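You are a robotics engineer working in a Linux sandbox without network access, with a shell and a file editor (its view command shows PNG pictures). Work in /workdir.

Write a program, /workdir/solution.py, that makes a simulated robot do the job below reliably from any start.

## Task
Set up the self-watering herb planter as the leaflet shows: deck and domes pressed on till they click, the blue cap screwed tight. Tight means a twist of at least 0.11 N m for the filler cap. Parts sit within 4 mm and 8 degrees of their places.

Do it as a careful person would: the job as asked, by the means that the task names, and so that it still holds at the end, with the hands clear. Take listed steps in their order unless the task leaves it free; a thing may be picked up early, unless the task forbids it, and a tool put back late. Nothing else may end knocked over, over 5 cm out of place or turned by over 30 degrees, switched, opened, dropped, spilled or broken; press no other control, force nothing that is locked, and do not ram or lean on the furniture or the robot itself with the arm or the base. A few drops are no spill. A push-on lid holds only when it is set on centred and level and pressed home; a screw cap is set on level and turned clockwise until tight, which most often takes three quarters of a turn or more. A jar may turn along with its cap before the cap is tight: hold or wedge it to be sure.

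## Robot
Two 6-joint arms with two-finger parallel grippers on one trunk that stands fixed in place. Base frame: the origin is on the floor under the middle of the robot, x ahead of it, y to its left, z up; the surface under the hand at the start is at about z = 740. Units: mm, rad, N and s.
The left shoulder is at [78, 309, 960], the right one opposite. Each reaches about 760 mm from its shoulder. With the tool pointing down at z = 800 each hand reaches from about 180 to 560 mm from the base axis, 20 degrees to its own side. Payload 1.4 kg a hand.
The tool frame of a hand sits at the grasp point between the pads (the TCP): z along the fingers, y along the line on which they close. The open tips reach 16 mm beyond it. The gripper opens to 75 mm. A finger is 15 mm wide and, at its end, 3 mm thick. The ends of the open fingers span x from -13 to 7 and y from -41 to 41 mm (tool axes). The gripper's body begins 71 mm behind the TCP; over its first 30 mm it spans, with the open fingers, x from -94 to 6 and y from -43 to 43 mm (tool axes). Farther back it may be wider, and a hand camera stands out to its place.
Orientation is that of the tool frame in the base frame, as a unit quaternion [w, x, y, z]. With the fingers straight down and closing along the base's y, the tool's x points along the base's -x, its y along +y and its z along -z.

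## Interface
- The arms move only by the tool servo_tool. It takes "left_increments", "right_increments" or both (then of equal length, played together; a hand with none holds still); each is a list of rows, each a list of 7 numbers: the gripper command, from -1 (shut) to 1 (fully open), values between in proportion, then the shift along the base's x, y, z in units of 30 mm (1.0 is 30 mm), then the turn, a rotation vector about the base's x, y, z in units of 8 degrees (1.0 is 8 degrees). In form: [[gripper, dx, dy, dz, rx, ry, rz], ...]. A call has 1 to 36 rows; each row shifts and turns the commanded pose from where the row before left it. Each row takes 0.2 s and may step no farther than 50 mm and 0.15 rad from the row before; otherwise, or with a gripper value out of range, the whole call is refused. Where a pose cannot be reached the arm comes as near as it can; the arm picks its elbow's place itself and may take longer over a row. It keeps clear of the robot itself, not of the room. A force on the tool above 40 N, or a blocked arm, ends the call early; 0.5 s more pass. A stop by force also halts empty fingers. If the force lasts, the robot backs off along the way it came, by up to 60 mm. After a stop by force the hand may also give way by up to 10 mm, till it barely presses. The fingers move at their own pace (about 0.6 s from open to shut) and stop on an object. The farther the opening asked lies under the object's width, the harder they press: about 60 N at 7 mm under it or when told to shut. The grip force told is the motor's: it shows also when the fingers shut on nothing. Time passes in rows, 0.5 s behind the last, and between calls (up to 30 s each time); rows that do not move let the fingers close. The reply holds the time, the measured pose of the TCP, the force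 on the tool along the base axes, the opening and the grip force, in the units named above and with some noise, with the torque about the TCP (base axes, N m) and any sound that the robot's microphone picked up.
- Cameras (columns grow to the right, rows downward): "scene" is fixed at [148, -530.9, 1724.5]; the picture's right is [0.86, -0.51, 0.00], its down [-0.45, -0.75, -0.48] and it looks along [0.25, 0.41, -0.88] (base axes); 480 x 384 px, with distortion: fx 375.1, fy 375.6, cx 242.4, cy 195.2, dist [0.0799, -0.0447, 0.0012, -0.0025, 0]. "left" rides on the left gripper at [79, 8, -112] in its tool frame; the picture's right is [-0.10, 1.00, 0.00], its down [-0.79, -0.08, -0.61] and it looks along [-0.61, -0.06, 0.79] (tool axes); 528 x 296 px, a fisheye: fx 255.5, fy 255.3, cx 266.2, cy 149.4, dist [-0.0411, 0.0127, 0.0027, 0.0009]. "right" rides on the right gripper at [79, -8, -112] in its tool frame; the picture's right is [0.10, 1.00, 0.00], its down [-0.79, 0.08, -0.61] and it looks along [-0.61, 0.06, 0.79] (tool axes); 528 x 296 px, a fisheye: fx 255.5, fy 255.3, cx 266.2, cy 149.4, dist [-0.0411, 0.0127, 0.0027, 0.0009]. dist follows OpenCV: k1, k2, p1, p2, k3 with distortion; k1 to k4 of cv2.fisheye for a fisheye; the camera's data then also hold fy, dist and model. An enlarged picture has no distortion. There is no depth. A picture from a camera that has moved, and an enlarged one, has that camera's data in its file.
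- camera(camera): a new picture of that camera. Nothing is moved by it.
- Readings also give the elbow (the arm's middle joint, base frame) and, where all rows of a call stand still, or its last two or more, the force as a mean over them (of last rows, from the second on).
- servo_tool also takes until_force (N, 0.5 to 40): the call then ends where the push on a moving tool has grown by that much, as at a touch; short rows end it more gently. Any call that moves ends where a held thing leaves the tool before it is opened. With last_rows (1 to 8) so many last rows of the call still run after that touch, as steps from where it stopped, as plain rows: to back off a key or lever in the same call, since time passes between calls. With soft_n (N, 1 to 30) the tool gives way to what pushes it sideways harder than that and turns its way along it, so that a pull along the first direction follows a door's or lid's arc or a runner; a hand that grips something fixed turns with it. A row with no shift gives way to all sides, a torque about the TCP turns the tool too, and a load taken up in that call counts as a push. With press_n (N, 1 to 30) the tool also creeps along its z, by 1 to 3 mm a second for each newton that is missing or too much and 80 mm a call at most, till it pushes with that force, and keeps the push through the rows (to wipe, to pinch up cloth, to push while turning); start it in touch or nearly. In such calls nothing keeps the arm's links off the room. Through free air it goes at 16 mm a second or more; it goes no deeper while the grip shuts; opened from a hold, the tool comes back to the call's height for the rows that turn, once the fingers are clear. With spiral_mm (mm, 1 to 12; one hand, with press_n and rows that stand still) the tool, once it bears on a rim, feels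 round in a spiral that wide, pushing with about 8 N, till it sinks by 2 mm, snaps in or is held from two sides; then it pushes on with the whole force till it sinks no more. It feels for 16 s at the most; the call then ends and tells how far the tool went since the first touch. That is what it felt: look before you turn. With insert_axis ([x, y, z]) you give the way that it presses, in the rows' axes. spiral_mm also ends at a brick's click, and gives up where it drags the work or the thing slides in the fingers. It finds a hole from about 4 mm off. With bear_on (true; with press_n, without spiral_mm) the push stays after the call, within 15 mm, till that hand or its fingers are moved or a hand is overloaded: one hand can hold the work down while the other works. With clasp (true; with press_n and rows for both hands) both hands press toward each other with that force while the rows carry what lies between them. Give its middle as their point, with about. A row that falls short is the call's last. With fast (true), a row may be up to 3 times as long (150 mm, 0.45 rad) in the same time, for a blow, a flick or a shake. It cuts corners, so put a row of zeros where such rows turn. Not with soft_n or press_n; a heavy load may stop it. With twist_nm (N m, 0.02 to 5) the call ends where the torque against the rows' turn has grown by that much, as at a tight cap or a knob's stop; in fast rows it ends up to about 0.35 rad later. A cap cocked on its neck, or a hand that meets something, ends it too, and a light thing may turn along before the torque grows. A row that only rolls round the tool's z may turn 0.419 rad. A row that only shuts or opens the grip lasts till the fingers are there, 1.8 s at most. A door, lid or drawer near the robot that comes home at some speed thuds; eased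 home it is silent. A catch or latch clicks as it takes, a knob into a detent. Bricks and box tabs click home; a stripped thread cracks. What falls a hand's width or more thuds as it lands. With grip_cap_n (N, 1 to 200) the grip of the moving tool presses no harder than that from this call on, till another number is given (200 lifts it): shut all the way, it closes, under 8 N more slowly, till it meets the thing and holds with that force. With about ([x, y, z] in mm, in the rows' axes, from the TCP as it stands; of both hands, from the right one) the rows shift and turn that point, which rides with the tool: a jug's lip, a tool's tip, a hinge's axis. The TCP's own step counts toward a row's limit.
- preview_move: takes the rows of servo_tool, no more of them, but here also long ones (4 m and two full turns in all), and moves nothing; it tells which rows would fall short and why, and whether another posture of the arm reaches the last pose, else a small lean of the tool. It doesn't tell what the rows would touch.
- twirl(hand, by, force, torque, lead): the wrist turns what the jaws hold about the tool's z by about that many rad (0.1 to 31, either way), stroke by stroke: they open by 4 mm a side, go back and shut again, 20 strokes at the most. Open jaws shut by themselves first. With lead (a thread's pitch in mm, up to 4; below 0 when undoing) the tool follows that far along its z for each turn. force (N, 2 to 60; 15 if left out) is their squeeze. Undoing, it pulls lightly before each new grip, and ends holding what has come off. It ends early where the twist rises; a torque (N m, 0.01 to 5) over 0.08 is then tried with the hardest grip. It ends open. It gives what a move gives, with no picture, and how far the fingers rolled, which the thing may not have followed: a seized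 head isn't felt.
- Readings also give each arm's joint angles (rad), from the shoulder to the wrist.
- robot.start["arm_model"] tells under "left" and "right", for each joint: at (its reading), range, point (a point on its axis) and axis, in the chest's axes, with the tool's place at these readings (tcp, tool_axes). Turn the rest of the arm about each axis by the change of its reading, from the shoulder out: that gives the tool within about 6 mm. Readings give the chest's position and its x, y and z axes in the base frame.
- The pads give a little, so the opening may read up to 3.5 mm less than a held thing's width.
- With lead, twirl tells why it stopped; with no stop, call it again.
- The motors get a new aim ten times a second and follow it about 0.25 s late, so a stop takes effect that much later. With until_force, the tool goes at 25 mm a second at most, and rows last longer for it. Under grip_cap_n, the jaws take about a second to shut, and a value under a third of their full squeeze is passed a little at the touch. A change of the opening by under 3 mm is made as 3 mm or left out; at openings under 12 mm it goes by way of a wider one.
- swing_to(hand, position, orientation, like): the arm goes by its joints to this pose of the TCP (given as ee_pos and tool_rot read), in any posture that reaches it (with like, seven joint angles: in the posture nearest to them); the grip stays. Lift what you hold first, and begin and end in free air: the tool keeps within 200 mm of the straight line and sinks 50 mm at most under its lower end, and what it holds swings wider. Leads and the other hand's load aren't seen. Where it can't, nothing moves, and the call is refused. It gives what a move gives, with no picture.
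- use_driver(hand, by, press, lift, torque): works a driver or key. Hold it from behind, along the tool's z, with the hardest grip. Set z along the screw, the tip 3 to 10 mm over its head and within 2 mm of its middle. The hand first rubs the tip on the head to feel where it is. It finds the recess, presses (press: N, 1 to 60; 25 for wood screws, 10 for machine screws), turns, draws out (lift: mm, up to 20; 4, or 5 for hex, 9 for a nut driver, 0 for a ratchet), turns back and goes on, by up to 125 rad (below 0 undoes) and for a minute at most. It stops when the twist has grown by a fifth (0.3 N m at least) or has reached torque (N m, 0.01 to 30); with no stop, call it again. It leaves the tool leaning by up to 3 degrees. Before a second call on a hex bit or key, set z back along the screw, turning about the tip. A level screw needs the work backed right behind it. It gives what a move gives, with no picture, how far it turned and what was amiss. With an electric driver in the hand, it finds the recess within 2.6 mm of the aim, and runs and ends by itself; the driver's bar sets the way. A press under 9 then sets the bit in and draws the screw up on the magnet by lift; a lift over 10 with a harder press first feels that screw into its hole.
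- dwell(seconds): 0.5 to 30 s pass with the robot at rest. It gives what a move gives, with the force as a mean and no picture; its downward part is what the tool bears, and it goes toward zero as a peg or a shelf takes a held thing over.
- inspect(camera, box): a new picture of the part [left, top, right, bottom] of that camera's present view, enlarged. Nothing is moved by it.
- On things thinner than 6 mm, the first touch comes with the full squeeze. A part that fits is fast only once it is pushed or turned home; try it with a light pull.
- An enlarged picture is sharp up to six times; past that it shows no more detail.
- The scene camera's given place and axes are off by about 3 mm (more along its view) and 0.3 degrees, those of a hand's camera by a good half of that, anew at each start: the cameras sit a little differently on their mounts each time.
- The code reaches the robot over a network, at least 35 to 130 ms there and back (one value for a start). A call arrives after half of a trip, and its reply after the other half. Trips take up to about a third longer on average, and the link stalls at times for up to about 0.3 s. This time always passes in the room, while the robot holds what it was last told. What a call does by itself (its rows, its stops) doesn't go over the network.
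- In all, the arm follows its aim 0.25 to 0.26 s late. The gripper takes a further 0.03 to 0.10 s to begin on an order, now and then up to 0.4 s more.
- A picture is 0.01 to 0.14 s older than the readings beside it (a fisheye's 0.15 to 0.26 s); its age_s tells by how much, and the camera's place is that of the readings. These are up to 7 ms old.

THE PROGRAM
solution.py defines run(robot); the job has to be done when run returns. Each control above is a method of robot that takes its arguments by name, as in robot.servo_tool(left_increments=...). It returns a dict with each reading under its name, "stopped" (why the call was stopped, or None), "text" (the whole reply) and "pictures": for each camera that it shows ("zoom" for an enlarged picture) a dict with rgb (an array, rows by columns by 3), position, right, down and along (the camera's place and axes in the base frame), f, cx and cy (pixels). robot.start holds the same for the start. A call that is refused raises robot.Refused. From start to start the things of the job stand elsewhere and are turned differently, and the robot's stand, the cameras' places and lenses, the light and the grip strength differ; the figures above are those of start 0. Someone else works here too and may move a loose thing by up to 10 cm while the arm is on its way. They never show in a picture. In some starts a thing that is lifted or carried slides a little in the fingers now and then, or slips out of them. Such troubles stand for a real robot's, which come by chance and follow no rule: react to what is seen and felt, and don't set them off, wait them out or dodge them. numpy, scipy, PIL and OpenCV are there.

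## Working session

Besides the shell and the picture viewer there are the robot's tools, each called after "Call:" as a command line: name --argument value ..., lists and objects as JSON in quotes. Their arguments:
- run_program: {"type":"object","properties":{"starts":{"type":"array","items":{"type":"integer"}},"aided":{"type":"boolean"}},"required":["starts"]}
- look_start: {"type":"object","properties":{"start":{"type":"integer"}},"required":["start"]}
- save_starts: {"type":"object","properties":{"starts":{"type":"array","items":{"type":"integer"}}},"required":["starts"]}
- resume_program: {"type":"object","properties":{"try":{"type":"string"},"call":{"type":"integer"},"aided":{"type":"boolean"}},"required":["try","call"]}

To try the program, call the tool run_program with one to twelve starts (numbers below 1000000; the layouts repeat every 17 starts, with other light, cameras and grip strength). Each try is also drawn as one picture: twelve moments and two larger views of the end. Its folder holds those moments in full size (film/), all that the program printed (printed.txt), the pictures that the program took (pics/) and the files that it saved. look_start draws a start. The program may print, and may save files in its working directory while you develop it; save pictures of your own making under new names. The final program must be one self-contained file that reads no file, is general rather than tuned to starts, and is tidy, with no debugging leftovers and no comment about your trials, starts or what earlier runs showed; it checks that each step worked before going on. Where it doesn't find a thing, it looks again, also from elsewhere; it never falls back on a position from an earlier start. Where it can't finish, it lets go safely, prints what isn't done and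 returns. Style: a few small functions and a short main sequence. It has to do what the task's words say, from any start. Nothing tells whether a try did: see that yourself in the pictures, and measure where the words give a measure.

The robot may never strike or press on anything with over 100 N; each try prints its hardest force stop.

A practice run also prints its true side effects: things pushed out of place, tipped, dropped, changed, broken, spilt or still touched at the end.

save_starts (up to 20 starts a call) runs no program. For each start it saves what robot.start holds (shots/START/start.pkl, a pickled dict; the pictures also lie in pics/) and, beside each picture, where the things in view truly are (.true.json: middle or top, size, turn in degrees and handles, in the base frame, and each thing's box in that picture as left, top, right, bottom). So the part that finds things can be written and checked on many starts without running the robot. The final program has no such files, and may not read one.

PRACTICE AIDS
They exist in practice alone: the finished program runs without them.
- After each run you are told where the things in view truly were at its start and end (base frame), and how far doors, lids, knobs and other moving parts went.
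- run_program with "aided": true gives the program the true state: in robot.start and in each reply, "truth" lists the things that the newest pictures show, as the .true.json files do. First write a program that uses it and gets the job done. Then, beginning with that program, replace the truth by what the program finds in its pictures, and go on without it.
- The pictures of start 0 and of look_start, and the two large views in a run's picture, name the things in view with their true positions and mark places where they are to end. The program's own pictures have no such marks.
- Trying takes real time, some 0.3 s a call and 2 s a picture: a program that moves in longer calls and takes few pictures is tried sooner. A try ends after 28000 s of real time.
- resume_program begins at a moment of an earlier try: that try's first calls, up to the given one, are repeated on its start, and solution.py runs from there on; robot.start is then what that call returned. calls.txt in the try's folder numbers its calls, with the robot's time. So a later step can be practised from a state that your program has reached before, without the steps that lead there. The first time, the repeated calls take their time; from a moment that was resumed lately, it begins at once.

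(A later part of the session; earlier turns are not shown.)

```bash
cd /workdir && ls && wc -l src/*.py dev/*.py && cat build.sh res.sh && df -h . | tail -1
```

```text
all.png
build.sh
dev
m.png
mont.py
pics
res.sh
runs
shots
solution.py
src
start0
    80 src/a_base.py
   156 src/b_shapes.py
   233 src/c_vision.py
   243 src/d_arm.py
   130 src/e_find.py
    73 src/f_parts.py
   216 src/g_plan.py
   148 src/h_bench.py
   194 src/i_handle.py
    71 src/z_main.py
    14 dev/dbg.py
    76 dev/geo.py
    26 dev/kin0.py
    26 dev/lg.py
    34 dev/off.py
    41 dev/p10.py
    20 dev/p11.py
    17 dev/p12.py
    39 dev/p13.py
    49 dev/p8.py
    18 dev/p9.py
    27 dev/pbase.py
     9 dev/sh.py
    11 dev/sh2.py
    48 dev/sim.py
    53 dev/trace.py
    25 dev/x0.py
    18 dev/x1.py
    13 dev/x2.py
  2108 total
#!/bin/sh
# usage: build.sh [probe]   (dev build)
cd /workdir; if [ -n "$1" ]; then cat src/[a-y]*.py dev/trace.py dev/$1.py > solution.py; else cat src/*.py dev/trace.py > solution.py; fi; python -c "import solution"
#!/bin/sh
# usage: res.sh try step [stop]   (dev build that resumes from a snapshot)
cd /workdir; ./build.sh; python - "$@" <<'P'
import sys,pickle,zlib,base64
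b=open(f'runs/{sys.argv[1]}/snap_{sys.argv[2]}.pkl','rb').read()
open('solution.py','a').write(f"STATE={base64.b64encode(zlib.compress(b))!r}\n"+(f"STOP={sys.argv[3]!r}\n" if len(sys.argv)>3 else '')); print('call',pickle.loads(b)['n'])
P
/dev/vda        252G  2.6G   79G   4% /
```

```bash
cd /workdir && cat src/a_base.py src/b_shapes.py src/d_arm.py
```

```text
"""Sets up the self-watering herb planter in the order of its leaflet.

The scene camera tells roughly where the parts are. Every grasp and every fit is then steered by the
hand's own camera, by matching outlines of the parts' known shapes, since the arms' readings are off.
Poses are 4 x 4 matrices; a part's origin is the middle of its underside. Units: mm, rad, N.
"""
from functools import cache, cached_property

import cv2
import numpy as np
from scipy.optimize import least_squares
from scipy.spatial import ConvexHull
from scipy.spatial.transform import Rotation

TABLE = 740.0
UP = np.array([0.0, 0.0, 1.0])
HANDS = ("left", "right")
norm, inv, rad = np.linalg.norm, np.linalg.inv, np.radians


class Trouble(Exception):
    """A step did not work out."""


class Dropped(Trouble):
    """A part is no longer in the hand."""


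# ---------------------------------------------------------------- poses

def turn(vector):
    return cv2.Rodrigues(np.asarray(vector, float))[0]


def turn_vector(matrix):
    return Rotation.from_matrix(matrix).as_rotvec()


def pose(position=(0, 0, 0), axes=None, yaw=0.0):
    result = np.eye(4)
    result[:3, :3] = turn(UP * yaw) if axes is None else axes
    result[:3, 3] = position
    return result


def nudge(six):
    return pose(six[:3], turn(six[3:]))


def apply(frame, points):
    return np.asarray(points, float) @ frame[:3, :3].T + frame[:3, 3]


def gap(a, b):
    """Shift and turn, in the outer axes, that lead from pose a to pose b."""
    return np.r_[b[:3, 3] - a[:3, 3], turn_vector(b[:3, :3] @ a[:3, :3].T)]


def raised(frame, height):
    return pose(UP * height) @ frame


def yaw_of(frame):
    return np.arctan2(frame[1, 0], frame[0, 0])


def lean(a, b):
    """Angle between the z axes of two poses."""
    return np.arccos(np.clip(a[:3, 2] @ b[:3, 2], -1, 1))


def wrap(angle):
    return (angle + np.pi) % (2 * np.pi) - np.pi


def tool_pose(position, heading, tilt):
    """Fingers that point down, lean toward the heading by tilt, and close on a level line."""
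    return pose(position, turn(UP * heading) @ turn([0, -tilt, 0]) @ np.diag([-1.0, 1, -1]))


# ---------------------------------------------------------------- shapes

class Solid:
    """A convex piece of a part."""

    def __init__(self, points, colour=None):
        hull = ConvexHull(points)
        self.colour, self.points = colour, hull.points[hull.vertices]
        self.planes = np.unique(hull.equations.round(5), axis=0)
        edges = [(np.delete(face, k), i, j) for i, face in enumerate(hull.simplices)
                 for k, j in enumerate(hull.neighbors[i])
                 if i < j and hull.equations[i, :3] @ hull.equations[j, :3] < 0.99999]
        self.ends = hull.points[np.array([edge[0] for edge in edges])]
        self.sides = hull.equations[np.array([edge[1:] for edge in edges])]
        self.middle = (self.points.min(0) + self.points.max(0)) / 2
        self.radius = norm(self.points - self.middle, axis=1).max()

    def outline(self, eye, spacing):
        """Points, tangents and outward directions along the outline seen from eye."""
        facing = self.sides @ np.r_[eye, 1] > 0
        chosen = facing[:, 0] != facing[:, 1]
        start, run = self.ends[chosen, 0], self.ends[chosen, 1] - self.ends[chosen, 0]
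        length = norm(run, axis=1)
        total = np.r_[0, np.cumsum(length)]
        along = np.arange(spacing / 2, total[-1], spacing)
        k = np.searchsorted(total, along) - 1
        points = start[k] + run[k] * ((along - total[k]) / length[k])[:, None]
        return points, run[k] / length[k, None], self.sides[chosen][k, :, :3].sum(1)

    def hides(self, eye, points, margin=0.0, reach=1.0):
        """Which rays from eye meet the piece before they have gone reach times the way to the points."""
        rays = points - eye
        near = norm(np.cross(self.middle - eye, rays), axis=1) < (self.radius + abs(margin) * 2) * norm(rays, axis=1)
        rate = rays[near] @ self.planes[:, :3].T
        rate[np.abs(rate) < 1e-9] = 1e-9
        cut = (margin - self.planes @ np.r_[eye, 1]) / rate
        enter = np.where(rate < 0, cut, 0).max(1, initial=0)
        near[near] = enter < np.where(rate > 0, cut, reach).min(1, initial=reach)
        return near


def circle(x, y, z, radius, count=48):
    angle = np.arange(count) * 2 * np.pi / count
    return np.c_[x + radius * np.cos(angle), y + radius * np.sin(angle), np.full(count, z)]


def lathe(profile, colour=None, x=0.0, y=0.0):
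    return Solid(np.vstack([circle(x, y, z, radius) for z, radius in profile]), colour)


def block(xs, ys, zs, colour=None):
    return Solid([(x, y, z) for x in xs for y in ys for z in zs], colour)


def slab(profile, colour):
    """The planter's rounded oblong, drawn in by an inset at each height."""
    return Solid(np.vstack([circle(x * 144, y * 54, z, 6 - inset, 16) for z, inset in profile
                            for x in (-1, 1) for y in (-1, 1)]), colour)


def rim(points, colour, dark_inside=True, half=0):
    """A level edge within a part, anticlockwise, with a darker side: a hole or a socket's top.

    Of a hole, half picks what is near the eye (1) or far from it (-1)."""
    following = np.roll(points, -1, axis=0)
    tangents = (following - points) / norm(following - points, axis=1)[:, None]
    return (points + following) / 2, tangents, np.cross(tangents, UP) * (-1 if dark_inside else 1), colour, half


def oblong(x, y, z, a, b, count=3):
    corners = np.array([(x - a, y - b, z), (x + a, y - b, z), (x + a, y + b, z), (x - a, y + b, z)])
    return np.vstack([np.linspace(corners[k], corners[(k + 1) % 4], count * (2 - k % 2), endpoint=False)
                      for k in range(4)])


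class Shape:
    """Solids give the outline; rims lie within it and may be hidden by the walls; covers hide other things."""

    def __init__(self, solids, rims=(), walls=(), covers=None, round_=True):
        self.solids, self.rims, self.walls, self.round = list(solids), list(rims), list(walls), round_
        self.covers = covers or self.solids
        self.points = np.vstack([solid.points for solid in self.solids])
        self.height = self.points[:, 2].max()
        self.radius = norm(self.points[:, :2], axis=1).max()


CUP_X, CUP_Y, SLOT_Y = (-100.0, -30.0, 40.0), 8.0, -44.0
FLOAT_XY, NECK_XY, FIN_XY = (110.0, -28.0), (110.0, 22.0), (5.0, 50.0)
FLOOR, RIM, DECK_TOP = 6.0, 65.0, 12.0
DECK_Z = RIM - 9.0
TOP = DECK_Z + DECK_TOP


def trough_body():
    return slab([(0, 5.9), (0.8, 3), (3, 0.8), (6, 0), (RIM - 1.5, 0), (RIM - 0.4, 0.4), (RIM, 1.5)], "trough")


def trough_shape():
    sockets = [(x, CUP_Y, FLOOR + 14, 5.25, 9.5) for x in CUP_X] + [(*FLOAT_XY, FLOOR + 22, 9.6, 14)]
    rims = [rim(circle(x, y, z - 1.5, inner, 24), "trough") for x, y, z, inner, _ in sockets]
    rims += [rim(circle(x, y, z, outer, 32), "trough", False) for x, y, z, _, outer in sockets]
    rims += [rim(oblong(0, 0, RIM - 0.5, 147.4, 57.4, 16), "trough", half=1)]
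    walls = [block((-150, 150), (s * 57, s * 60), (0, RIM - 1)) for s in (-1, 1)]
    walls += [block((s * 147, s * 150), (-60, 60), (0, RIM - 1)) for s in (-1, 1)]
    covers = walls + [lathe([(0, outer), (z, outer)], None, x, y) for x, y, z, _, outer in sockets]
    return Shape([trough_body()], rims, walls, covers, round_=False)


def deck_shape(z=0.0, more=()):
    top = z + DECK_TOP
    fin = Solid([(FIN_XY[0] + x * (35 - a), FIN_XY[1] + y * (4 - b), top + h) for x in (-1, 1) for y in (-1, 1)
                 for h, a, b in ((0, 0, 1), (0, 1, 0), (21, 0, 1), (21, 1, 0), (22, 1, 1))], "deck")
    fittings = [fin, lathe([(top, 13), (top + 12, 13)], "deck", *NECK_XY)]
    fittings += [block((x - 10.4, x + 10.4), (SLOT_Y - 6.9, SLOT_Y + 6.9), (top, top + 14), "deck") for x in CUP_X]
    rims = [rim(oblong(x, SLOT_Y, top + 12.7, 6.4, 2.9), "deck") for x in CUP_X]
    rims += [rim(circle(*NECK_XY, top + 12, 8.9, 24), "deck")]
    rims += [rim(circle(x, CUP_Y, top - 1.5 + 1.3 * half, 20.5, 40), "deck", half=half) for x in CUP_X for half in (1, -1)]
    return Shape([slab([(top - 3, 0), (top, 0)], "deck"), *fittings, *more], rims, [fin], round_=False)


def marker_shape(colour):
    stem = Solid([(x * (6 - c), y * (2.5 - c), z) for x in (-1, 1) for y in (-1, 1)
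                  for z, c in ((0, 0.8), (0.8, 0), (25, 0))], colour)
    return Shape([block((-18, 18), (-2.5, 2.5), (24, 44), colour), stem], round_=False)


MARKERS = ("basil", "thyme", "mint")
SHAPES = {
    "trough": trough_shape(),
    "deck": deck_shape(),
    "planter": deck_shape(DECK_Z, [trough_body()]),
    "wick": Shape([lathe([(0, 4.2), (0.8, 5), (39.2, 5), (40, 4.2)], "wick")]),
    "float": Shape([lathe([(0, 8), (1, 9), (16, 9), (17, 8)], "float"),
                    lathe([(16, 3), (81.3, 3), (82, 2.3)], "float")]),
    "cup": Shape([lathe([(0, 18.3), (1, 19.2), (29, 19.2)], "cup"), lathe([(28, 25), (31, 25)], "cup"),
                  lathe([(30, 20), (42, 20), (43, 19.2)], "cup")]),
    "pellet": Shape([lathe([(0, 15.2), (0.8, 16), (47, 16)], "pellet")]),
    "dome": Shape([lathe([(0, 24), (36, 24), (40, 23), (43.5, 20), (45, 15)], "dome")]),
    "cap": Shape([lathe([(0, 16), (14, 16), (15, 15)], "cap")]),
    **{name: marker_shape(name) for name in MARKERS},
}

# Cross sections of a finger: place along the tool's z, its back edge in x, its thickness.
FINGER = ((16, -7, 3), (0, -19, 6), (-14, -31, 11), (-30, -48, 22), (-42, -70, 31), (-62, -94, 32))
FINGER_PIECES = [Solid([(x, y, z) for z, back, thick in pair for x in (6.5, back) for y in (0, thick)])
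                 for pair in zip(FINGER, FINGER[1:])]
PALM = block((-94, 6), (-46, 46), (-105, -60))


def gripper_pieces(tool, opening):
    """The solids of a gripper, each with its pose."""
    mirror = np.diag([1.0, -1, 1, 1])
    return [(PALM, tool)] + [(piece, tool @ side @ pose((0, opening / 2, 0)))
                             for side in (np.eye(4), mirror) for piece in FINGER_PIECES]




# ---------------------------------------------------------------- arms

UPPER_ARM, FOREARM, WRIST_LINK = 264.05, np.array([-59.9, 245.0]), 74.0
WRIST_TO_TCP = np.array([43.9, 0.0, 166.3])
LOW = np.array([-2.5, -1.45, 0.12, -1.47, -1.45, -1.98])
HIGH = np.array([2.5, 1.98, 2.95, 1.47, 1.45, 1.98])
STIFFNESS = np.array([80.0, 80, 80, 10, 10, 10])
FRICTION = np.array([8, 27, 13, 16, 17, 18]) / 1000
PLAY = np.array([2.5, 0.5, 0.5, 2.5, 1.5, 0]) / 1000
OPEN = 75.0


def spin(axis, angles):
    """Poses that are turned about the x, y or z axis by each of the angles."""
    frames = np.tile(np.eye(4), np.shape(angles) + (1, 1))
    i, j = (axis + 1) % 3, (axis + 2) % 3
    frames[..., i, i] = frames[..., j, j] = np.cos(angles)
    frames[..., j, i] = np.sin(angles)
    frames[..., i, j] = -frames[..., j, i]
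    return frames


LINKS = ((2, (0, 0, 0)), (1, (20, 0, 0)), (1, (0, 0, UPPER_ARM)), (1, (FOREARM[0], 0, FOREARM[1])),
         (0, (0, 0, WRIST_LINK)), (2, (0, 0, 0)))


def chain(base, joints):
    """The poses of the six joints and of the tool."""
    frames = [base]
    for k, (axis, shift) in enumerate(LINKS):
        frames.append(frames[-1] @ pose(shift) @ spin(axis, joints[..., k]))
    return frames[1:] + [frames[-1] @ pose(WRIST_TO_TCP)]


def jacobian(base, joints, point=None):
    """How each joint shifts and turns the tool, or a point that rides with it."""
    *frames, tool = chain(base, joints)
    axes = np.array([frame[:3, axis] for frame, (axis, _) in zip(frames, LINKS)])
    return np.vstack([np.cross(axes, (tool[:3, 3] if point is None else point) - np.array(frames)[:, :3, 3]).T, axes.T])


def solve_joints(base, tools):
    """Joint angles for tool poses, elbow up; not a number where the arm is too short."""
    tools = inv(base) @ tools
    wrist = tools[..., :3, 3] - tools[..., :3, :3] @ WRIST_TO_TCP
    first = np.arctan2(wrist[..., 1], wrist[..., 0])
    local = spin(2, -first) @ tools
    pitch = np.arctan2(local[..., 0, 2], local[..., 2, 2]) % (2 * np.pi)
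    out = np.hypot(wrist[..., 0], wrist[..., 1]) - 20 - WRIST_LINK * np.sin(pitch)
    up = wrist[..., 2] - WRIST_LINK * np.cos(pitch)
    length = norm(FOREARM)
    cosine = (out ** 2 + up ** 2 - UPPER_ARM ** 2 - length ** 2) / (2 * UPPER_ARM * length)
    bend = np.arccos(np.where(np.abs(cosine) <= 1, cosine, np.nan))
    second = np.arctan2(out, up) - np.arctan2(length * np.sin(bend), UPPER_ARM + length * np.cos(bend))
    third = bend - np.arctan2(*FOREARM)
    return np.stack([first, second, third, pitch - second - third, -np.arcsin(np.clip(local[..., 1, 2], -1, 1)),
                     np.arctan2(local[..., 1, 0], local[..., 1, 1])], -1)


def eased(count):
    """Shares of a way, row by row, that start softly and end more softly."""
    speed = np.minimum(np.minimum(np.arange(1, count + 1) / 2, np.arange(count, 0, -1) / 4), 1)
    return np.cumsum(speed) / speed.sum()


class Arm:
    """One arm, steered in its joints so that their friction can be allowed for.

    Joint angles and poses are the true ones as far as they are known: the readings plus learned offsets."""

    def __init__(self, robot, side):
        self.robot, self.side = robot, side
        self.inward = 1 if side == "right" else -1
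        self.base = self.true_base = pose((60, -300 * self.inward, 960))
        self.offsets, self.slack, self.bias = np.zeros(6), np.zeros(6), np.zeros(6)
        self.friction, self.opening_asked, self.heard = FRICTION.copy(), OPEN, ""
        self.read(robot.start)
        self.aim = self.as_read(self.reading)
        self.lens = robot.start["pictures"][side]
        self.mount = self.seen_mount = inv(self.aim) @ camera_pose(self.lens)

    def as_read(self, joints):
        return chain(self.base, joints)[-1]

    def forward(self, joints):
        return chain(self.true_base, joints)[-1]

    def solve(self, tools):
        """Joint angles for tool poses; not a number where they are out of reach."""
        joints = solve_joints(self.true_base, tools)
        fine = ((joints - self.offsets > LOW) & (joints - self.offsets < HIGH)).all(-1, keepdims=True)
        return np.where(fine, joints, np.nan)

    def around(self, bearing, radius, height, heading=0.0, tilt=0.0):
        """A tool pose told from the shoulder, in degrees that count toward the other arm."""
        bearing, heading = rad(bearing) * self.inward, rad(bearing + heading) * self.inward
        place = self.base[:2, 3] + radius * np.array([np.cos(bearing), np.sin(bearing)])
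        return tool_pose((*place, height), heading, rad(tilt))

    @property
    def joints(self):
        return self.reading + self.offsets - self.slack

    @property
    def place(self):
        return self.forward(self.joints)

    @property
    def camera(self):
        return self.place @ self.mount

    def read(self, reply):
        joints = np.delete(reply[self.side + "_joint angles"], 2) - (0, 0, 0, 0, np.pi / 2, 0)
        joints *= (self.inward, 1, 1, 1, self.inward, self.inward)
        rates = jacobian(self.base, joints)[:3]
        miss = reply[self.side + "_ee_pos"] - self.as_read(joints)[:3, 3]
        self.reading = joints + rates.T @ np.linalg.solve(rates @ rates.T + np.eye(3) * 200 ** 2, miss)
        self.opening, self.reply = reply[self.side + "_opening"], reply

    def send(self, commands, **options):
        """Plays joint commands, one a row; tells whether all of them ran."""
        rows, grip = [], self.opening_asked / OPEN * 2 - 1
        for target in self.as_read(np.array(commands)) if len(commands) else [self.aim]:
            step = gap(self.aim, target)
            parts = int(np.ceil(max(norm(step[:3]) / 49, norm(step[3:]) / 0.148, 1)))
            rows += [[grip, *(step / parts / np.repeat([30, rad(8)], 3)).tolist()]] * parts
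            self.aim = target
        for batch in np.array_split(rows, (len(rows) + 35) // 36):
            self.read(self.robot.servo_tool(**{self.side + "_increments": batch.tolist()}, **options))
            text = self.reply["text"]
            trace("sent", self, len(batch))  # DEV
            self.heard += text.lower()
            if "now the measured one" in text:
                self.aim = self.as_read(self.reading)
                return False
            if self.reply["stopped"] or "out of reach" in text:
                self.rest()
                return False
        return True

    def rest(self):
        """Sets the command to where the arm is."""
        self.aim = self.as_read(self.reading)
        x, y, z, w = Rotation.from_matrix(self.aim[:3, :3]).as_quat()
        try:
            self.read(self.robot.swing_to(hand=self.side, position=self.aim[:3, 3].tolist(), orientation=[w, x, y, z]))
        except self.robot.Refused:
            pass

    def follow(self, path, speeds=40.0, push=0.0, free=True, least=6, **options):
        """Goes through joint angles at speeds in mm a row, and ends pushing down with a force."""
        path = np.vstack([self.joints, path])
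        tools = self.forward(path)
        steps = np.array([gap(a, b) for a, b in zip(tools, tools[1:])])
        effort = np.maximum(norm(steps[:, :3], axis=1), norm(steps[:, 3:], axis=1) * 330) / speeds
        effort = np.r_[0, np.cumsum(np.maximum(effort, np.abs(np.diff(path, axis=0)).max(1) / 0.2) + 1e-6)]
        times = eased(max(least, int(effort[-1] + 3))) * effort[-1]
        course = np.vstack([path[:1], np.stack([np.interp(times, effort, joint) for joint in path.T], 1)])
        way, mark, slack, commands = np.zeros(6), path[0], self.slack, []
        for k, joints in enumerate(course):
            ahead = course[min(k + (3 if k == 0 else 1), len(course) - 1)] - mark
            moving = (np.abs(ahead) > 0.0015) | (ahead * way > 0)
            way, mark = np.where(moving, np.sign(ahead), way), np.where(moving, joints, mark)
            slack = np.where(way == 0, slack, way * PLAY)
            commands.append(joints - self.offsets + slack + self.bias + way * self.friction)
        load = self.load(push, path[-1])
        relaxed = commands[-1] - way * self.friction
        ending = [commands[-1] + load / 2, commands[-1] + load, commands[-1] + load] if push else [commands[-1], relaxed]
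        self.slack = slack
        done = self.send([(commands[0] + self.reading + self.bias) / 2, *commands, *ending], **options)
        trace("follow", self, path, way, free and done and not push)  # DEV
        if done and free and not push:
            miss = np.clip(path[-1] - self.joints, -0.02, 0.02) * (np.abs(course[-1] - course[-6:][0]) > 0.003)
            self.bias = np.clip(self.bias + 0.5 * miss, -0.025, 0.025)
            self.friction = np.clip(self.friction + 0.15 * miss * way, FRICTION * 0.6, FRICTION * 1.6)
        return done

    def load(self, force, joints):
        """How far the commands have to lie beyond the joints for the fingertips to push down with a force."""
        tips = apply(self.forward(joints), (0, 0, 10))
        return jacobian(self.true_base, joints, tips)[2] * -force / 1000 / STIFFNESS

    def line(self, *tools, start=None):
        """Joint angles along straight ways from pose to pose."""
        frames = []
        for a, b in zip((self.place if start is None else start, *tools), tools):
            step = gap(a, b)
            count = int(max(norm(step[:3]) / 10, norm(step[3:]) / 0.05)) + 1
            frames += [pose(a[:3, 3] + step[:3] * u, turn(step[3:] * u) @ a[:3, :3])
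                       for u in np.linspace(0, 1, count + 1)[1:]]
        return self.solve(np.array(frames))

    def glide(self, *tools, speed=12.0, **options):
        path = self.line(*tools)
        if np.isnan(path[-1]).any():
            raise Trouble(f"the {self.side} arm does not reach")
        return self.follow(path[~np.isnan(path).any(1)], speed, **options)

    def trim(self, point, goal, free_way):
        """Brings a point that rides with the tool onto a line through goal, by the wrist, which is the most exact."""
        across = np.linalg.svd(free_way[None])[2][1:]
        local = apply(inv(self.place), point)
        for _ in range(3):
            point = apply(self.place, local)
            if norm(across @ (goal - point)) < 0.7:
                break
            step = np.linalg.solve(across @ jacobian(self.true_base, self.joints, point)[:3, 3:5], across @ (goal - point))
            self.follow([self.joints + np.r_[0, 0, 0, np.clip(step, -0.05, 0.05), 0]], least=3)

    def dip(self, point, goal, then, push):
        """Lowers a point through goal by the shoulder alone, so that it cannot stray, and goes on to a pose."""
        local = apply(inv(self.place), point)
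        sink = jacobian(self.true_base, self.joints, point)[:3, 1]
        self.trim(point, goal, sink)
        joints = self.joints + np.eye(6)[1] * min(goal[2] - 2 - apply(self.place, local)[2], 0) / sink[2]
        then = pose(np.r_[self.forward(joints)[:2, 3] - then[:2, 3], 0]) @ then
        path = np.vstack([joints, self.line(then, start=self.forward(joints))])
        self.follow(path[~np.isnan(path).any(1)], 5.0, push)

    def bear(self, forces):
        """Pushes down on what the tool rests on, harder and harder till something clicks; tells whether it did."""
        start, self.heard = self.reading + self.bias, ""
        unit = self.load(1.0, self.joints)
        lead = np.sign(unit) * self.friction * (np.abs(unit) > 0.001)
        reached = 0.0
        for force in forces:
            ramp = [start + lead + unit * f for f in (*np.linspace(reached, force, 5)[1:], force, force)]
            done, reached = self.send(ramp), force
            trace("say", "  bear", force, self.reply[self.side + "_ft_force"], self.place[:3, 3], "click" in self.heard)  # DEV
            if "click" in self.heard or not done:
                break
        if done:
            self.send([self.reading + self.bias + unit * f for f in np.linspace(reached, 0, 5)[1:]])
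        return "click" in self.heard

    def relax(self):
        self.send([self.reading + self.bias])

    def grip(self, opening, force=200):
        self.opening_asked = float(np.clip(opening, 0, OPEN))
        self.send([], grip_cap_n=force)
```

```bash
cd /workdir && cat src/c_vision.py src/e_find.py src/f_parts.py
```

```text
# ---------------------------------------------------------------- seeing

WOOD = np.array([0.22, -0.45])
# Each colour as ranges of log(red / green), log(blue / green) and log(green), all taken against the table's.
COLOURS = {
    "trough": ((-0.75, -0.24), (-0.12, 0.42), (-1.9, 0.6)),
    "deck": ((-0.30, -0.08), (0.22, 0.58), (-0.35, 1.2)),
    "wick": ((0.17, 0.58), (-0.18, 0.25), (-1.3, 0.25)),
    "float": ((0.62, 3.0), (-0.3, 0.9), (-3.0, 0.1)),
    "cup": ((-0.5, -0.09), (0.24, 0.8), (-4.0, -0.72)),
    "pellet": ((-0.11, 0.28), (0.10, 0.45), (-2.4, -0.55)),
    "dome": ((-0.42, -0.06), (0.08, 0.6), (-0.5, 0.45)),
    "cap": ((-1.6, -0.45), (0.72, 2.0), (-2.4, 0.2)),
    "basil": ((-1.8, -0.36), (-0.6, 0.16), (-1.2, 0.4)),
    "thyme": ((-0.08, 0.7), (0.58, 1.9), (-2.0, 0.1)),
    "mint": ((-0.2, 0.15), (-2.6, -0.45), (-0.6, 0.7)),
    "wood": ((-0.09, 0.12), (-0.25, 0.14), (-1.1, 0.6)),
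    "finger": ((-0.45, 0.0), (0.15, 0.8), (-4.0, -0.55)),
}


def tones(rgb):
    log = np.log(rgb + 4)
    return np.stack([log[..., 0] - log[..., 1], log[..., 2] - log[..., 1], log[..., 1]], -1)


def sample(image, pixels):
    flat = pixels.reshape(-1, 2).astype(np.float32)
    rows = np.resize(flat, (len(flat) // 256 + 1, 256, 2))
    values = cv2.remap(image, rows, None, cv2.INTER_LINEAR, borderMode=cv2.BORDER_REPLICATE)
    return values.reshape(-1, *image.shape[2:])[:len(flat)].reshape(pixels.shape[:-1] + image.shape[2:])


def camera_pose(picture):
    axes = np.array([picture["right"], picture["down"], picture["along"]], float).T
    return pose(picture["position"], Rotation.from_matrix(axes).as_matrix())


def project(lens, points):
    """Pixels of points that are given in the camera's axes."""
    x, y, z = np.moveaxis(points, -1, 0)
    k = lens.get("dist")
    if lens.get("model") == "fisheye":
        off = np.hypot(x, y) + 1e-9
        angle = np.arctan2(off, z)
        scale = angle * np.polyval([k[3], k[2], k[1], k[0], 1], angle ** 2) / off
    else:
        scale = 1 / np.maximum(z, 1.0)
        if k is not None:
            scale = scale * np.polyval([k[1], k[0], 1], np.minimum((x * x + y * y) * scale ** 2, 1.0))
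    return np.stack([lens["cx"] + lens["f"] * x * scale, lens["cy"] + lens.get("fy", lens["f"]) * y * scale], -1)


def rays(lens, pixels):
    """Directions, in the camera's axes, of the lines of sight through pixels."""
    flat = (np.asarray(pixels, float) - (lens["cx"], lens["cy"])) / lens["f"]
    if lens.get("model") != "fisheye":
        return np.c_[flat, np.ones(len(flat))]
    seen = norm(flat, axis=1) + 1e-9
    angle = seen / (1 + lens["dist"][0] * seen ** 2 + lens["dist"][1] * seen ** 4)
    return np.c_[flat * (np.sin(angle) / seen)[:, None], np.cos(angle)]


class View:
    """A picture, with the table's tone in it to judge colours by."""

    def __init__(self, picture, wood=None, enlarged=False):
        self.lens, self.zoom = picture, picture["f"] / 255
        self.rgb = cv2.GaussianBlur(picture["rgb"].astype(np.float32), (0, 0), 0.7)
        self.tones = tones(cv2.GaussianBlur(self.rgb, (0, 0), 0.7))
        self.size = np.array(self.rgb.shape[1::-1])
        self.masks, self.camera, self.hiders = {}, None, []
        tint = WOOD if wood is None else wood[:2]
        flat = self.tones[::2, ::2].reshape(-1, 3)
        woody = flat[(np.abs(flat[:, :2] - tint) < (0.08, 0.14)).all(1) & (flat[:, 2] > 4)]
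        if len(woody) > (0 if wood is None else 0.1 * len(flat)) and not enlarged:
            wood = np.r_[np.median(woody[:, :2], axis=0), np.percentile(woody[:, 2], 60)]
        self.wood = np.r_[WOOD, 4.8] if wood is None else wood

    def mask(self, colour):
        """How well each pixel has that colour, from 0 to 1."""
        if colour not in self.masks:
            low, high = np.array(COLOURS[colour]).T
            tone = self.tones - self.wood
            inside = np.minimum(tone - low, high - tone) / (0.06, 0.08, 0.2) + 0.5
            self.masks[colour] = np.clip(inside, 0, 1).prod(-1).astype(np.float32)
        return self.masks[colour]

    def likeness(self, colour, pixels):
        """A milder mask at some pixels, which allows for shade and gloss."""
        low, high = np.array(COLOURS[colour]).T
        tone = sample(self.tones, pixels) - self.wood
        excess = np.maximum(np.maximum(low - tone, tone - high) + (0.02, 0.02, 0.1), 0) / (0.13, 0.18, 0.9)
        return np.exp(-(excess ** 2).sum(-1))

    @cached_property
    def clear(self):
        """Which pixels are not covered by the hiders."""
        clear = np.ones(self.rgb.shape[:2], np.float32)
        for solid, frame in self.hiders:
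            points = apply(frame, solid.outline(inv(frame)[:3, 3], 6.0)[0])
            if (points[:, 2] > 1).sum() > 2:
                pixels = np.clip(project(self.lens, points[points[:, 2] > 1]), -3000, 3000)
                cv2.fillConvexPoly(clear, cv2.convexHull(pixels.astype(np.int32)), 0)
        return clear

    def shows(self, points, border=3):
        pixels = project(self.lens, points)
        return (points[:, 2] > 10) & (pixels > border).all(1) & (pixels < self.size - 1 - border).all(1)


def edge_points(view, shape, placed, hiders=(), step=5.0):
    """The visible edges of a shape whose pose in the camera's axes is placed.

    Gives points (in the shape's axes), their pixels, the image normals toward the outer or darker side,
    each point's colour and whether it lies on a rim. Hiders are solids with poses in the camera's axes."""
    eye = inv(placed)[:3, 3]
    distance = norm(shape.points - eye, axis=1).mean()
    spacing = np.clip(step * distance / view.lens["f"], shape.radius / 60, max(shape.radius / 8, 1.5))
    groups = []
    for solid in shape.solids:
        points, tangents, outward = solid.outline(eye, spacing)
        keep = view.shows(apply(placed, points))
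        for other in shape.solids:
            if other is not solid:
                keep[keep] = ~other.hides(eye, points[keep], 0.3, 9.0 if other.colour == solid.colour else 0.98)
        groups.append((points[keep], tangents[keep], outward[keep], solid.colour, False))
    for points, tangents, outward, colour, half in shape.rims:
        keep = view.shows(apply(placed, points)) & (eye[2] - points[:, 2] > 0.25 * norm(eye - points, axis=1))
        keep &= half * ((points - eye) * outward).sum(1) >= 0
        for wall in shape.walls:
            keep[keep] = ~wall.hides(eye, points[keep])
        groups.append((points[keep], tangents[keep], outward[keep], colour, True))
    points, tangents, outward = (np.vstack([group[k] for group in groups]) for k in range(3))
    colours, on_rim = (np.concatenate([np.full(len(group[0]), group[k]) for group in groups]) for k in (3, 4))
    keep = np.ones(len(points), bool)
    for solid, frame in hiders:
        local = inv(frame)
        keep[keep] = ~solid.hides(local[:3, 3], apply(local @ placed, points[keep]), 1.0)
    points = points[keep]
    pixels = project(view.lens, apply(placed, points))
    along, out = (project(view.lens, apply(placed, points + 0.1 * way[keep])) - pixels for way in (tangents, outward))
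    normals = along[:, ::-1] * (1, -1) / (norm(along, axis=1)[:, None] + 1e-9)
    normals *= np.sign((normals * out).sum(1))[:, None]
    return points, pixels, normals, colours[keep], on_rim[keep]


def edge_strength(view, pixels, normals, colours, on_rim, offsets):
    """How much the picture looks like each edge at offsets (half a pixel apart) along its normal."""
    spots = pixels[:, None] + offsets[None, :, None] * normals[:, None]
    value = np.sqrt(sample(view.rgb, spots) + 2)
    change = np.zeros(value.shape)
    change[:, 2:-2] = value[:, 4:] - value[:, :-4]
    own = np.zeros(value.shape[:2])
    for colour in set(colours):
        own[colours == colour] = view.likeness(colour, spots[colours == colour])
    inner = np.maximum(np.roll(own, 4, axis=1), np.roll(own, 7, axis=1))
    outer = np.minimum(np.roll(own, -5, axis=1), np.roll(own, -8, axis=1))
    slope = np.where(on_rim[:, None], np.maximum(-change.sum(2), 0) / 1.73, norm(change, axis=2))
    weight = np.sqrt(inner) * np.where(on_rim[:, None], 1, 0.25 + 0.75 * np.clip(1 - outer / (inner + 0.02), 0, 1))
    weight[:, :8] = weight[:, -8:] = 0
    return slope, weight


def match_edges(view, shape, placed, hiders, span):
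    """For each visible edge point the three likeliest places of the edge within span pixels."""
    points, pixels, normals, colours, on_rim = edge_points(view, shape, placed, hiders)
    if not len(points):
        return None
    offsets = np.arange(-np.ceil(span) - 4, np.ceil(span) + 4.1, 0.5)
    slope, weight = edge_strength(view, pixels, normals, colours, on_rim, offsets)
    before, after = np.roll(slope, 1, axis=1), np.roll(slope, -1, axis=1)
    score = np.where((slope >= before) & (slope > after), weight * slope ** 2 / (slope ** 2 + 0.5 ** 2), 0)
    best = np.argsort(-score, axis=1)[:, :3]
    score, slope, before, after = (np.take_along_axis(v, best, 1) for v in (score, slope, before, after))
    places = offsets[best] + 0.25 * (after - before) / np.maximum(2 * slope - before - after, 1e-6)
    return view, points, normals, places + (pixels * normals).sum(1)[:, None], np.where(score > 0.12, score, 0)


def slide_onto(view, shape, placed, hiders, span):
    """Turns the line of sight by up to span pixels till the shape's outline lies on its colour."""
    _, pixels, normals, colours, on_rim = edge_points(view, shape, placed, hiders, 8.0)
    if (~on_rim).sum() < 8:
        return placed
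    span *= view.zoom
    step = max(1.5, span / 20)
    grid = np.arange(-span, span + 0.1, step)
    shifts = np.stack(np.meshgrid(grid, grid), -1).reshape(-1, 2)
    score = -0.1 * (~on_rim).sum() * (norm(shifts, axis=1) / span) ** 2
    for colour in set(colours[~on_rim]):
        chosen = (colours == colour) & ~on_rim
        mask = cv2.GaussianBlur(view.mask(colour), (0, 0), step / 2)
        for side in (1, -1):
            spots = (pixels - side * (1 + step) * normals)[chosen][:, None] + shifts
            score += side * sample(mask, spots).sum(0)
    lens, middle = view.lens, pixels.mean(0)
    old, new = (np.r_[(p - (lens["cx"], lens["cy"])) / lens["f"], 1] for p in (middle, middle + shifts[score.argmax()]))
    return pose(axes=turn(np.cross(old, new) / norm(old) / norm(new))) @ placed


def edge_misses(match, placed, swell, scale):
    """How far each edge lies from its likeliest place, how that changes with the pose, and how far to trust it."""
    view, points, normals, places, scores = match
    moved = apply(placed, points)
    steps = np.eye(3)[:, None] * 1e-3
    now = (project(view.lens, moved) * normals).sum(1)
    rates = ((project(view.lens, moved + steps) * normals).sum(2) - now).T @ placed[:3, :3] / 1e-3
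    misses = places - now[:, None] - swell
    weights = scores / (1 + (misses / scale) ** 2) ** 2 / max(scale, 1.0) ** 2
    best = np.arange(len(points)), weights.argmax(1)
    return misses[best], np.c_[rates, np.cross(points, rates), np.ones(len(points))], weights[best]


def fit_shape(views, shape, guess, doubt, hiders=(), span=8.0, prior=None):
    """Fits a shape's pose (in the camera's axes) to the edges in pictures from one place.

    Doubt is how far (mm, rad, in the shape's own axes) the pose may lie from the prior, or else the guess; span is
    how far to seek, in pixels of a plain picture. Blur may swell all edges alike, so that is fitted too.
    Gives the pose, the share of the edges that were found, and the pose's covariance."""
    placed, prior, swell = guess.copy(), guess if prior is None else prior, 0.0
    stiffness = np.diag(1 / np.r_[doubt, 0.5] ** 2)
    for widths in np.geomspace([max(span * view.zoom, 3.0) for view in views], 2.0, 5):
        matches = [(match_edges(view, shape, placed, hiders, width), width) for view, width in zip(views, widths)]
        if not any(match for match, _ in matches):
            return guess, 0.0, inv(stiffness)[:6, :6]
        for part in np.geomspace(0.67, 0.27, 4):
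            misses, rates, weights = map(np.concatenate, zip(*(edge_misses(match, placed, swell, max(part * width, 0.6))
                                                              for match, width in matches if match)))
            information = rates.T @ (rates * weights[:, None]) + stiffness
            pull = rates.T @ (misses * weights) + stiffness @ np.r_[gap(np.eye(4), inv(placed) @ prior), -swell]
            step = np.linalg.solve(information, pull)
            placed, swell = placed @ nudge(step[:6]), swell + step[6]
    return placed, ((weights > 0) & (np.abs(misses) < 1.5)).sum() / max(len(misses), 20), inv(information)[:6, :6]


# ---------------------------------------------------------------- finding

FINGERTIPS = Shape([Solid(piece.points * (1, side, 1) + (0, side * OPEN / 2, 0), "finger")
                    for piece in FINGER_PIECES[:2] for side in (1, -1)])
FINGER_BIAS = np.array([0.0, 0.0, -2.0])
ANYWHERE = (40, 40, 40, 0.12, 0.12, 0.2)


def on_level(view, camera, pixels, height):
    """Where the lines of sight through pixels meet a level plane."""
    ways = rays(view.lens, pixels) @ camera[:3, :3].T
    return camera[:3, 3] + ways * ((height - camera[2, 3]) / np.minimum(ways[:, 2], -1e-3))[:, None]


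def in_workspace(points):
    return (points[..., 0] > 170) & (points[..., 0] < 860) & (np.abs(points[..., 1] - 70) < 680)


def patches(view, colour, least):
    """The pixels of each patch of that colour, largest first."""
    mask = cv2.morphologyEx((view.mask(colour) > 0.5).astype(np.uint8), cv2.MORPH_OPEN, np.ones((2, 2), np.uint8))
    _, labels, stats, _ = cv2.connectedComponentsWithStats(mask)
    order = 1 + np.argsort(-stats[1:, cv2.CC_STAT_AREA])[:20]
    return [np.argwhere(labels == k)[:, ::-1] for k in order if stats[k, cv2.CC_STAT_AREA] >= least]


def best_fit(views, shape, guesses, doubt, hiders, span=10.0, slide=0.0):
    """The best of the fits that begin at several poses, each also slid onto the shape's colour."""
    fits = []
    for guess in guesses:
        starts = [guess] + ([slide_onto(views[0], shape, guess, hiders, slide)] if slide else [])
        fits += [fit_shape(views, shape, start, doubt, hiders, span, guess) for start in starts]
    return max(fits, key=lambda fit: fit[1], default=(np.eye(4), 0.0, None))


def oblong_guesses(view, camera, kind):
    """Poses that a trough or a deck may have, going by the patches of its colour."""
    guesses = []
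    for pixels in patches(view, kind, 1500)[:3]:
        points = on_level(view, camera, pixels[::5], TABLE + (40 if kind == "trough" else DECK_TOP))
        middle, size, angle = cv2.minAreaRect(points[:, :2].astype(np.float32))
        if in_workspace(points).mean() > 0.95 and 170 < max(size) < 420 and 70 < min(size) < 230:
            yaw = rad(angle) + (size[0] < size[1]) * np.pi / 2
            spare = max(300 - max(size), 0) / 2
            guesses += [pose((*middle, TABLE), yaw=yaw) @ pose((shift, 0, 0), yaw=end)
                        for shift in ((-spare, spare) if spare > 15 else (0,)) for end in (0, np.pi)]
    return guesses


def calibrate(arms, sightings, places):
    """Fits the arms' errors, the cameras' mounts and the places of trough and deck to their sightings."""
    kinds = sorted(places)
    spread = np.tile([0.04] * 6 + [0.8] * 3 + [0.004] * 3 + [3, 0.015, 0.015], len(arms))
    by, joints, kind, seen, whitening = zip(*sightings)
    by, kind = [arms.index(arm) for arm in by], [kinds.index(name) for name in kind]

    def unpack(values):
        errors = values[:len(spread)].reshape(len(arms), -1)
        return (errors[:, :6], np.array([arm.seen_mount @ nudge(e[6:12]) for arm, e in zip(arms, errors)]),
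                np.array([arm.base @ nudge(np.r_[0, 0, e[12:], 0]) for arm, e in zip(arms, errors)]),
                np.array([pose((x, y, TABLE), yaw=yaw) for x, y, yaw in values[len(spread):].reshape(-1, 3)]))

    def misses(values):
        offsets, mounts, bases, spots = unpack(values)
        off = inv(chain(bases[by], joints + offsets[by])[-1] @ mounts[by] @ seen) @ spots[kind]
        off = np.einsum("nij,nj->ni", whitening, np.c_[off[:, :3, 3], turn_vector(off[:, :3, :3])])
        return np.r_[values[:len(spread)] / spread, off.ravel()]

    flat = np.ravel([(*places[name][:2, 3], yaw_of(places[name])) for name in kinds])
    found = least_squares(misses, np.r_[0 * spread, flat], x_scale="jac", loss="soft_l1", f_scale=3, max_nfev=25)
    *errors, spots = unpack(found.x)
    for arm, error in zip(arms, zip(*errors)):
        arm.offsets, arm.mount, arm.true_base = error
    trace("calibrated", found.fun[len(spread):].reshape(-1, 6), found.x[:len(spread)])  # DEV
    return dict(zip(kinds, spots))


HALF_TURN = pose(yaw=np.pi)


def own_fingers(mount, opening):
    """The gripper's solids in the axes of its camera."""
    return gripper_pieces(inv(mount), opening)


def find_mount(views, mount):
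    """The camera's pose on the tool, from where the open fingers are seen."""
    fits = [fit_shape([view], FINGERTIPS, inv(mount), (3, 3, 3, 0.003, 0.003, 0.003))[0] for view in views]
    shift = np.median([(mount @ fit)[:3, 3] for fit in fits], axis=0)
    return pose(FINGER_BIAS - shift) @ mount


def sight_oblong(view, camera, hiders, kind, known):
    """Fits trough or deck in a picture; also tells how much better it fits this way round than the other."""
    shape, fit = SHAPES[kind], (None, 0.0, None)
    if known is not None:
        fit = best_fit([view], shape, [inv(camera) @ known], ANYWHERE, hiders, 16, 50)
    if fit[1] < 0.75:
        guesses = [inv(camera) @ guess for guess in oblong_guesses(view, camera, kind)]
        fit = max(fit, best_fit([view], shape, guesses, ANYWHERE, hiders, 20), key=lambda fit: fit[1])
    if fit[1] < 0.5 or len(edge_points(view, shape, fit[0], hiders)[0]) < 70:
        return None
    fits = [fit_shape([view], shape, fit[0] @ end, ANYWHERE, hiders, 4) for end in (np.eye(4), HALF_TURN)]
    fits.sort(key=lambda fit: -fit[1])
    return (*fits[0], fits[0][1] - fits[1][1]) if fits[0][1] > 0.68 else None


def find_oblongs(arms, looks):
    """Poses of trough and deck from looks (arm, joint readings, view); calibrates the arms on the way."""
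    places, votes, sightings = {}, {"trough": 0.0, "deck": 0.0}, []
    for arm in arms:
        arm.mount = arm.seen_mount
    for arm, joints, view in looks:
        camera, count = arm.forward(joints + arm.offsets) @ arm.mount, len(sightings)
        for kind in votes:
            known = places[kind] @ (HALF_TURN if votes[kind] < 0 else np.eye(4)) if kind in places else None
            found = sight_oblong(view, camera, own_fingers(arm.mount, OPEN), kind, known)
            trace("sight", kind, found and found[1], found and found[3])  # DEV
            if found:
                seen, _, covariance, lead = found
                if places.setdefault(kind, camera @ seen)[:3, 0] @ (camera @ seen)[:3, 0] < 0:
                    seen, lead = seen @ HALF_TURN, -lead
                votes[kind] += lead
                noise = covariance + np.diag(np.square([1.0, 1.0, 1.0, 0.005, 0.005, 0.005]))
                sightings.append((arm, joints, kind, seen, np.linalg.cholesky(inv(noise)).T))
        if len(sightings) > count:
            places = calibrate(arms, sightings, places)
    return {kind: place @ HALF_TURN if votes[kind] < 0 else place for kind, place in places.items()}


CELL = 4.0
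GRID = np.stack(np.meshgrid(np.arange(180, 880, CELL), np.arange(-560, 760, CELL), indexing="ij"), -1)
RACK_Z = 8.0
# What stands out of each part: from height, to height, least and greatest radius.
BULK = {"wick": (0, 40, 5, 5), "float": (0, 17, 9, 9), "cup": (0, 43, 19, 25), "pellet": (0, 47, 16, 16),
        "dome": (0, 43, 23, 24), "cap": (0, 15, 16, 16), **{name: (32, 52, 4, 18) for name in MARKERS}}


def at_height(places, height):
    return np.concatenate([places, np.full(places.shape[:-1] + (1,), TABLE + height)], -1)


def seen_at(view, image, points):
    """A mask's values at points in the room; nothing where they are out of sight."""
    local = apply(inv(view.camera), points)
    pixels = project(view.lens, local)
    inside = (local[..., 2] > 10) & (pixels > 0).all(-1) & (pixels < view.size - 1).all(-1)
    return sample(image * view.clear, pixels) * inside


def table_top(views):
    """Which cells lie on the table."""
    wood = sum(seen_at(view, view.mask("wood"), at_height(GRID, 0)) for view in views) > 1.5
    _, labels, stats, _ = cv2.connectedComponentsWithStats(wood.astype(np.uint8))
    cells = np.argwhere(labels == 1 + stats[1:, cv2.CC_STAT_AREA].argmax())[:, ::-1].astype(np.int32)
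    return cv2.fillConvexPoly(np.zeros(wood.shape, np.uint8), cv2.convexHull(cells), 1) > 0


def evidence(view, kind, floor=0.0):
    """For each cell of the table how much the view speaks for or against a part that stands there."""
    low, high, least, most = np.add(BULK[kind], (floor, floor, 0, 0))
    middles, mask = at_height(GRID, (low + high) / 2), view.mask(kind)
    distance = norm(middles - view.camera[:3, 3], axis=-1)
    score = -seen_at(view, cv2.erode(view.mask("wood"), np.ones((5, 5))), middles)
    hit = seen_at(view, mask, middles) > 0.3
    away = (middles[hit] - view.camera[:3, 3]) * (1, 1, 0)
    away /= norm(away, axis=1)[:, None] + 1e-9
    ways = np.stack([away, -away, np.cross(away, UP), np.cross(UP, away)])
    rises = np.array([1, -1, 0, 0])[:, None, None] * UP * (high - low) / 2
    inner = seen_at(view, mask, middles[hit] + 0.65 * (rises + least * ways)).mean(0)
    around = middles[hit] + 1.1 * rises + (most + 2 + 3 * distance[hit, None] / view.lens["f"]) * ways
    score[hit] = (inner * (1 - seen_at(view, mask, around).mean(0))) ** 2 * (0.3 + 0.7 * seen_at(view, view.mask("wood"), around).max(0))
    return score * np.minimum(350 / distance, 1) ** 2


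def peaks(score, apart, least=0.15):
    """The best cells of a score, each with its score, that lie apart."""
    score, found = cv2.GaussianBlur(score.astype(np.float32), (0, 0), 0.7), []
    while score.max() > least and len(found) < 8:
        place = GRID[np.unravel_index(score.argmax(), score.shape)]
        found.append((place, score.max()))
        score[norm(GRID - place, axis=-1) < apart] = 0
    return found


def find_leaflet(views):
    """The pose of the middle of the leaflet's lower edge; its y axis points to the back."""
    points = at_height(GRID, 4)
    white = sum(seen_at(view, view.mask("deck"), points) for view in views)
    wood = sum(seen_at(view, view.mask("wood"), points) for view in views)
    paper = ((white - 3 * wood) / (white + 3 * wood + 0.5)).astype(np.float32)
    offsets = CELL * np.moveaxis(np.mgrid[-62:63, -62:63], 0, -1)
    found = []
    for yaw in rad(np.arange(-125, -54, 2.5)):
        x, y = np.moveaxis(offsets @ turn(UP * yaw)[:2, :2], -1, 0)
        pattern = 2.0 * ((np.abs(x) < 210) & (y > 0) & (y < 20)) - ((np.abs(x) < 235) & (np.abs(y) < 20))
        score = cv2.filter2D(paper, -1, pattern / np.abs(pattern).sum(), borderType=cv2.BORDER_CONSTANT)
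        found.append((score.max(), yaw, *GRID[np.unravel_index(score.argmax(), score.shape)]))
    score, yaw, x, y = max(found)
    trace("leaflet", score)  # DEV
    return pose((x, y, TABLE), yaw=yaw)
```

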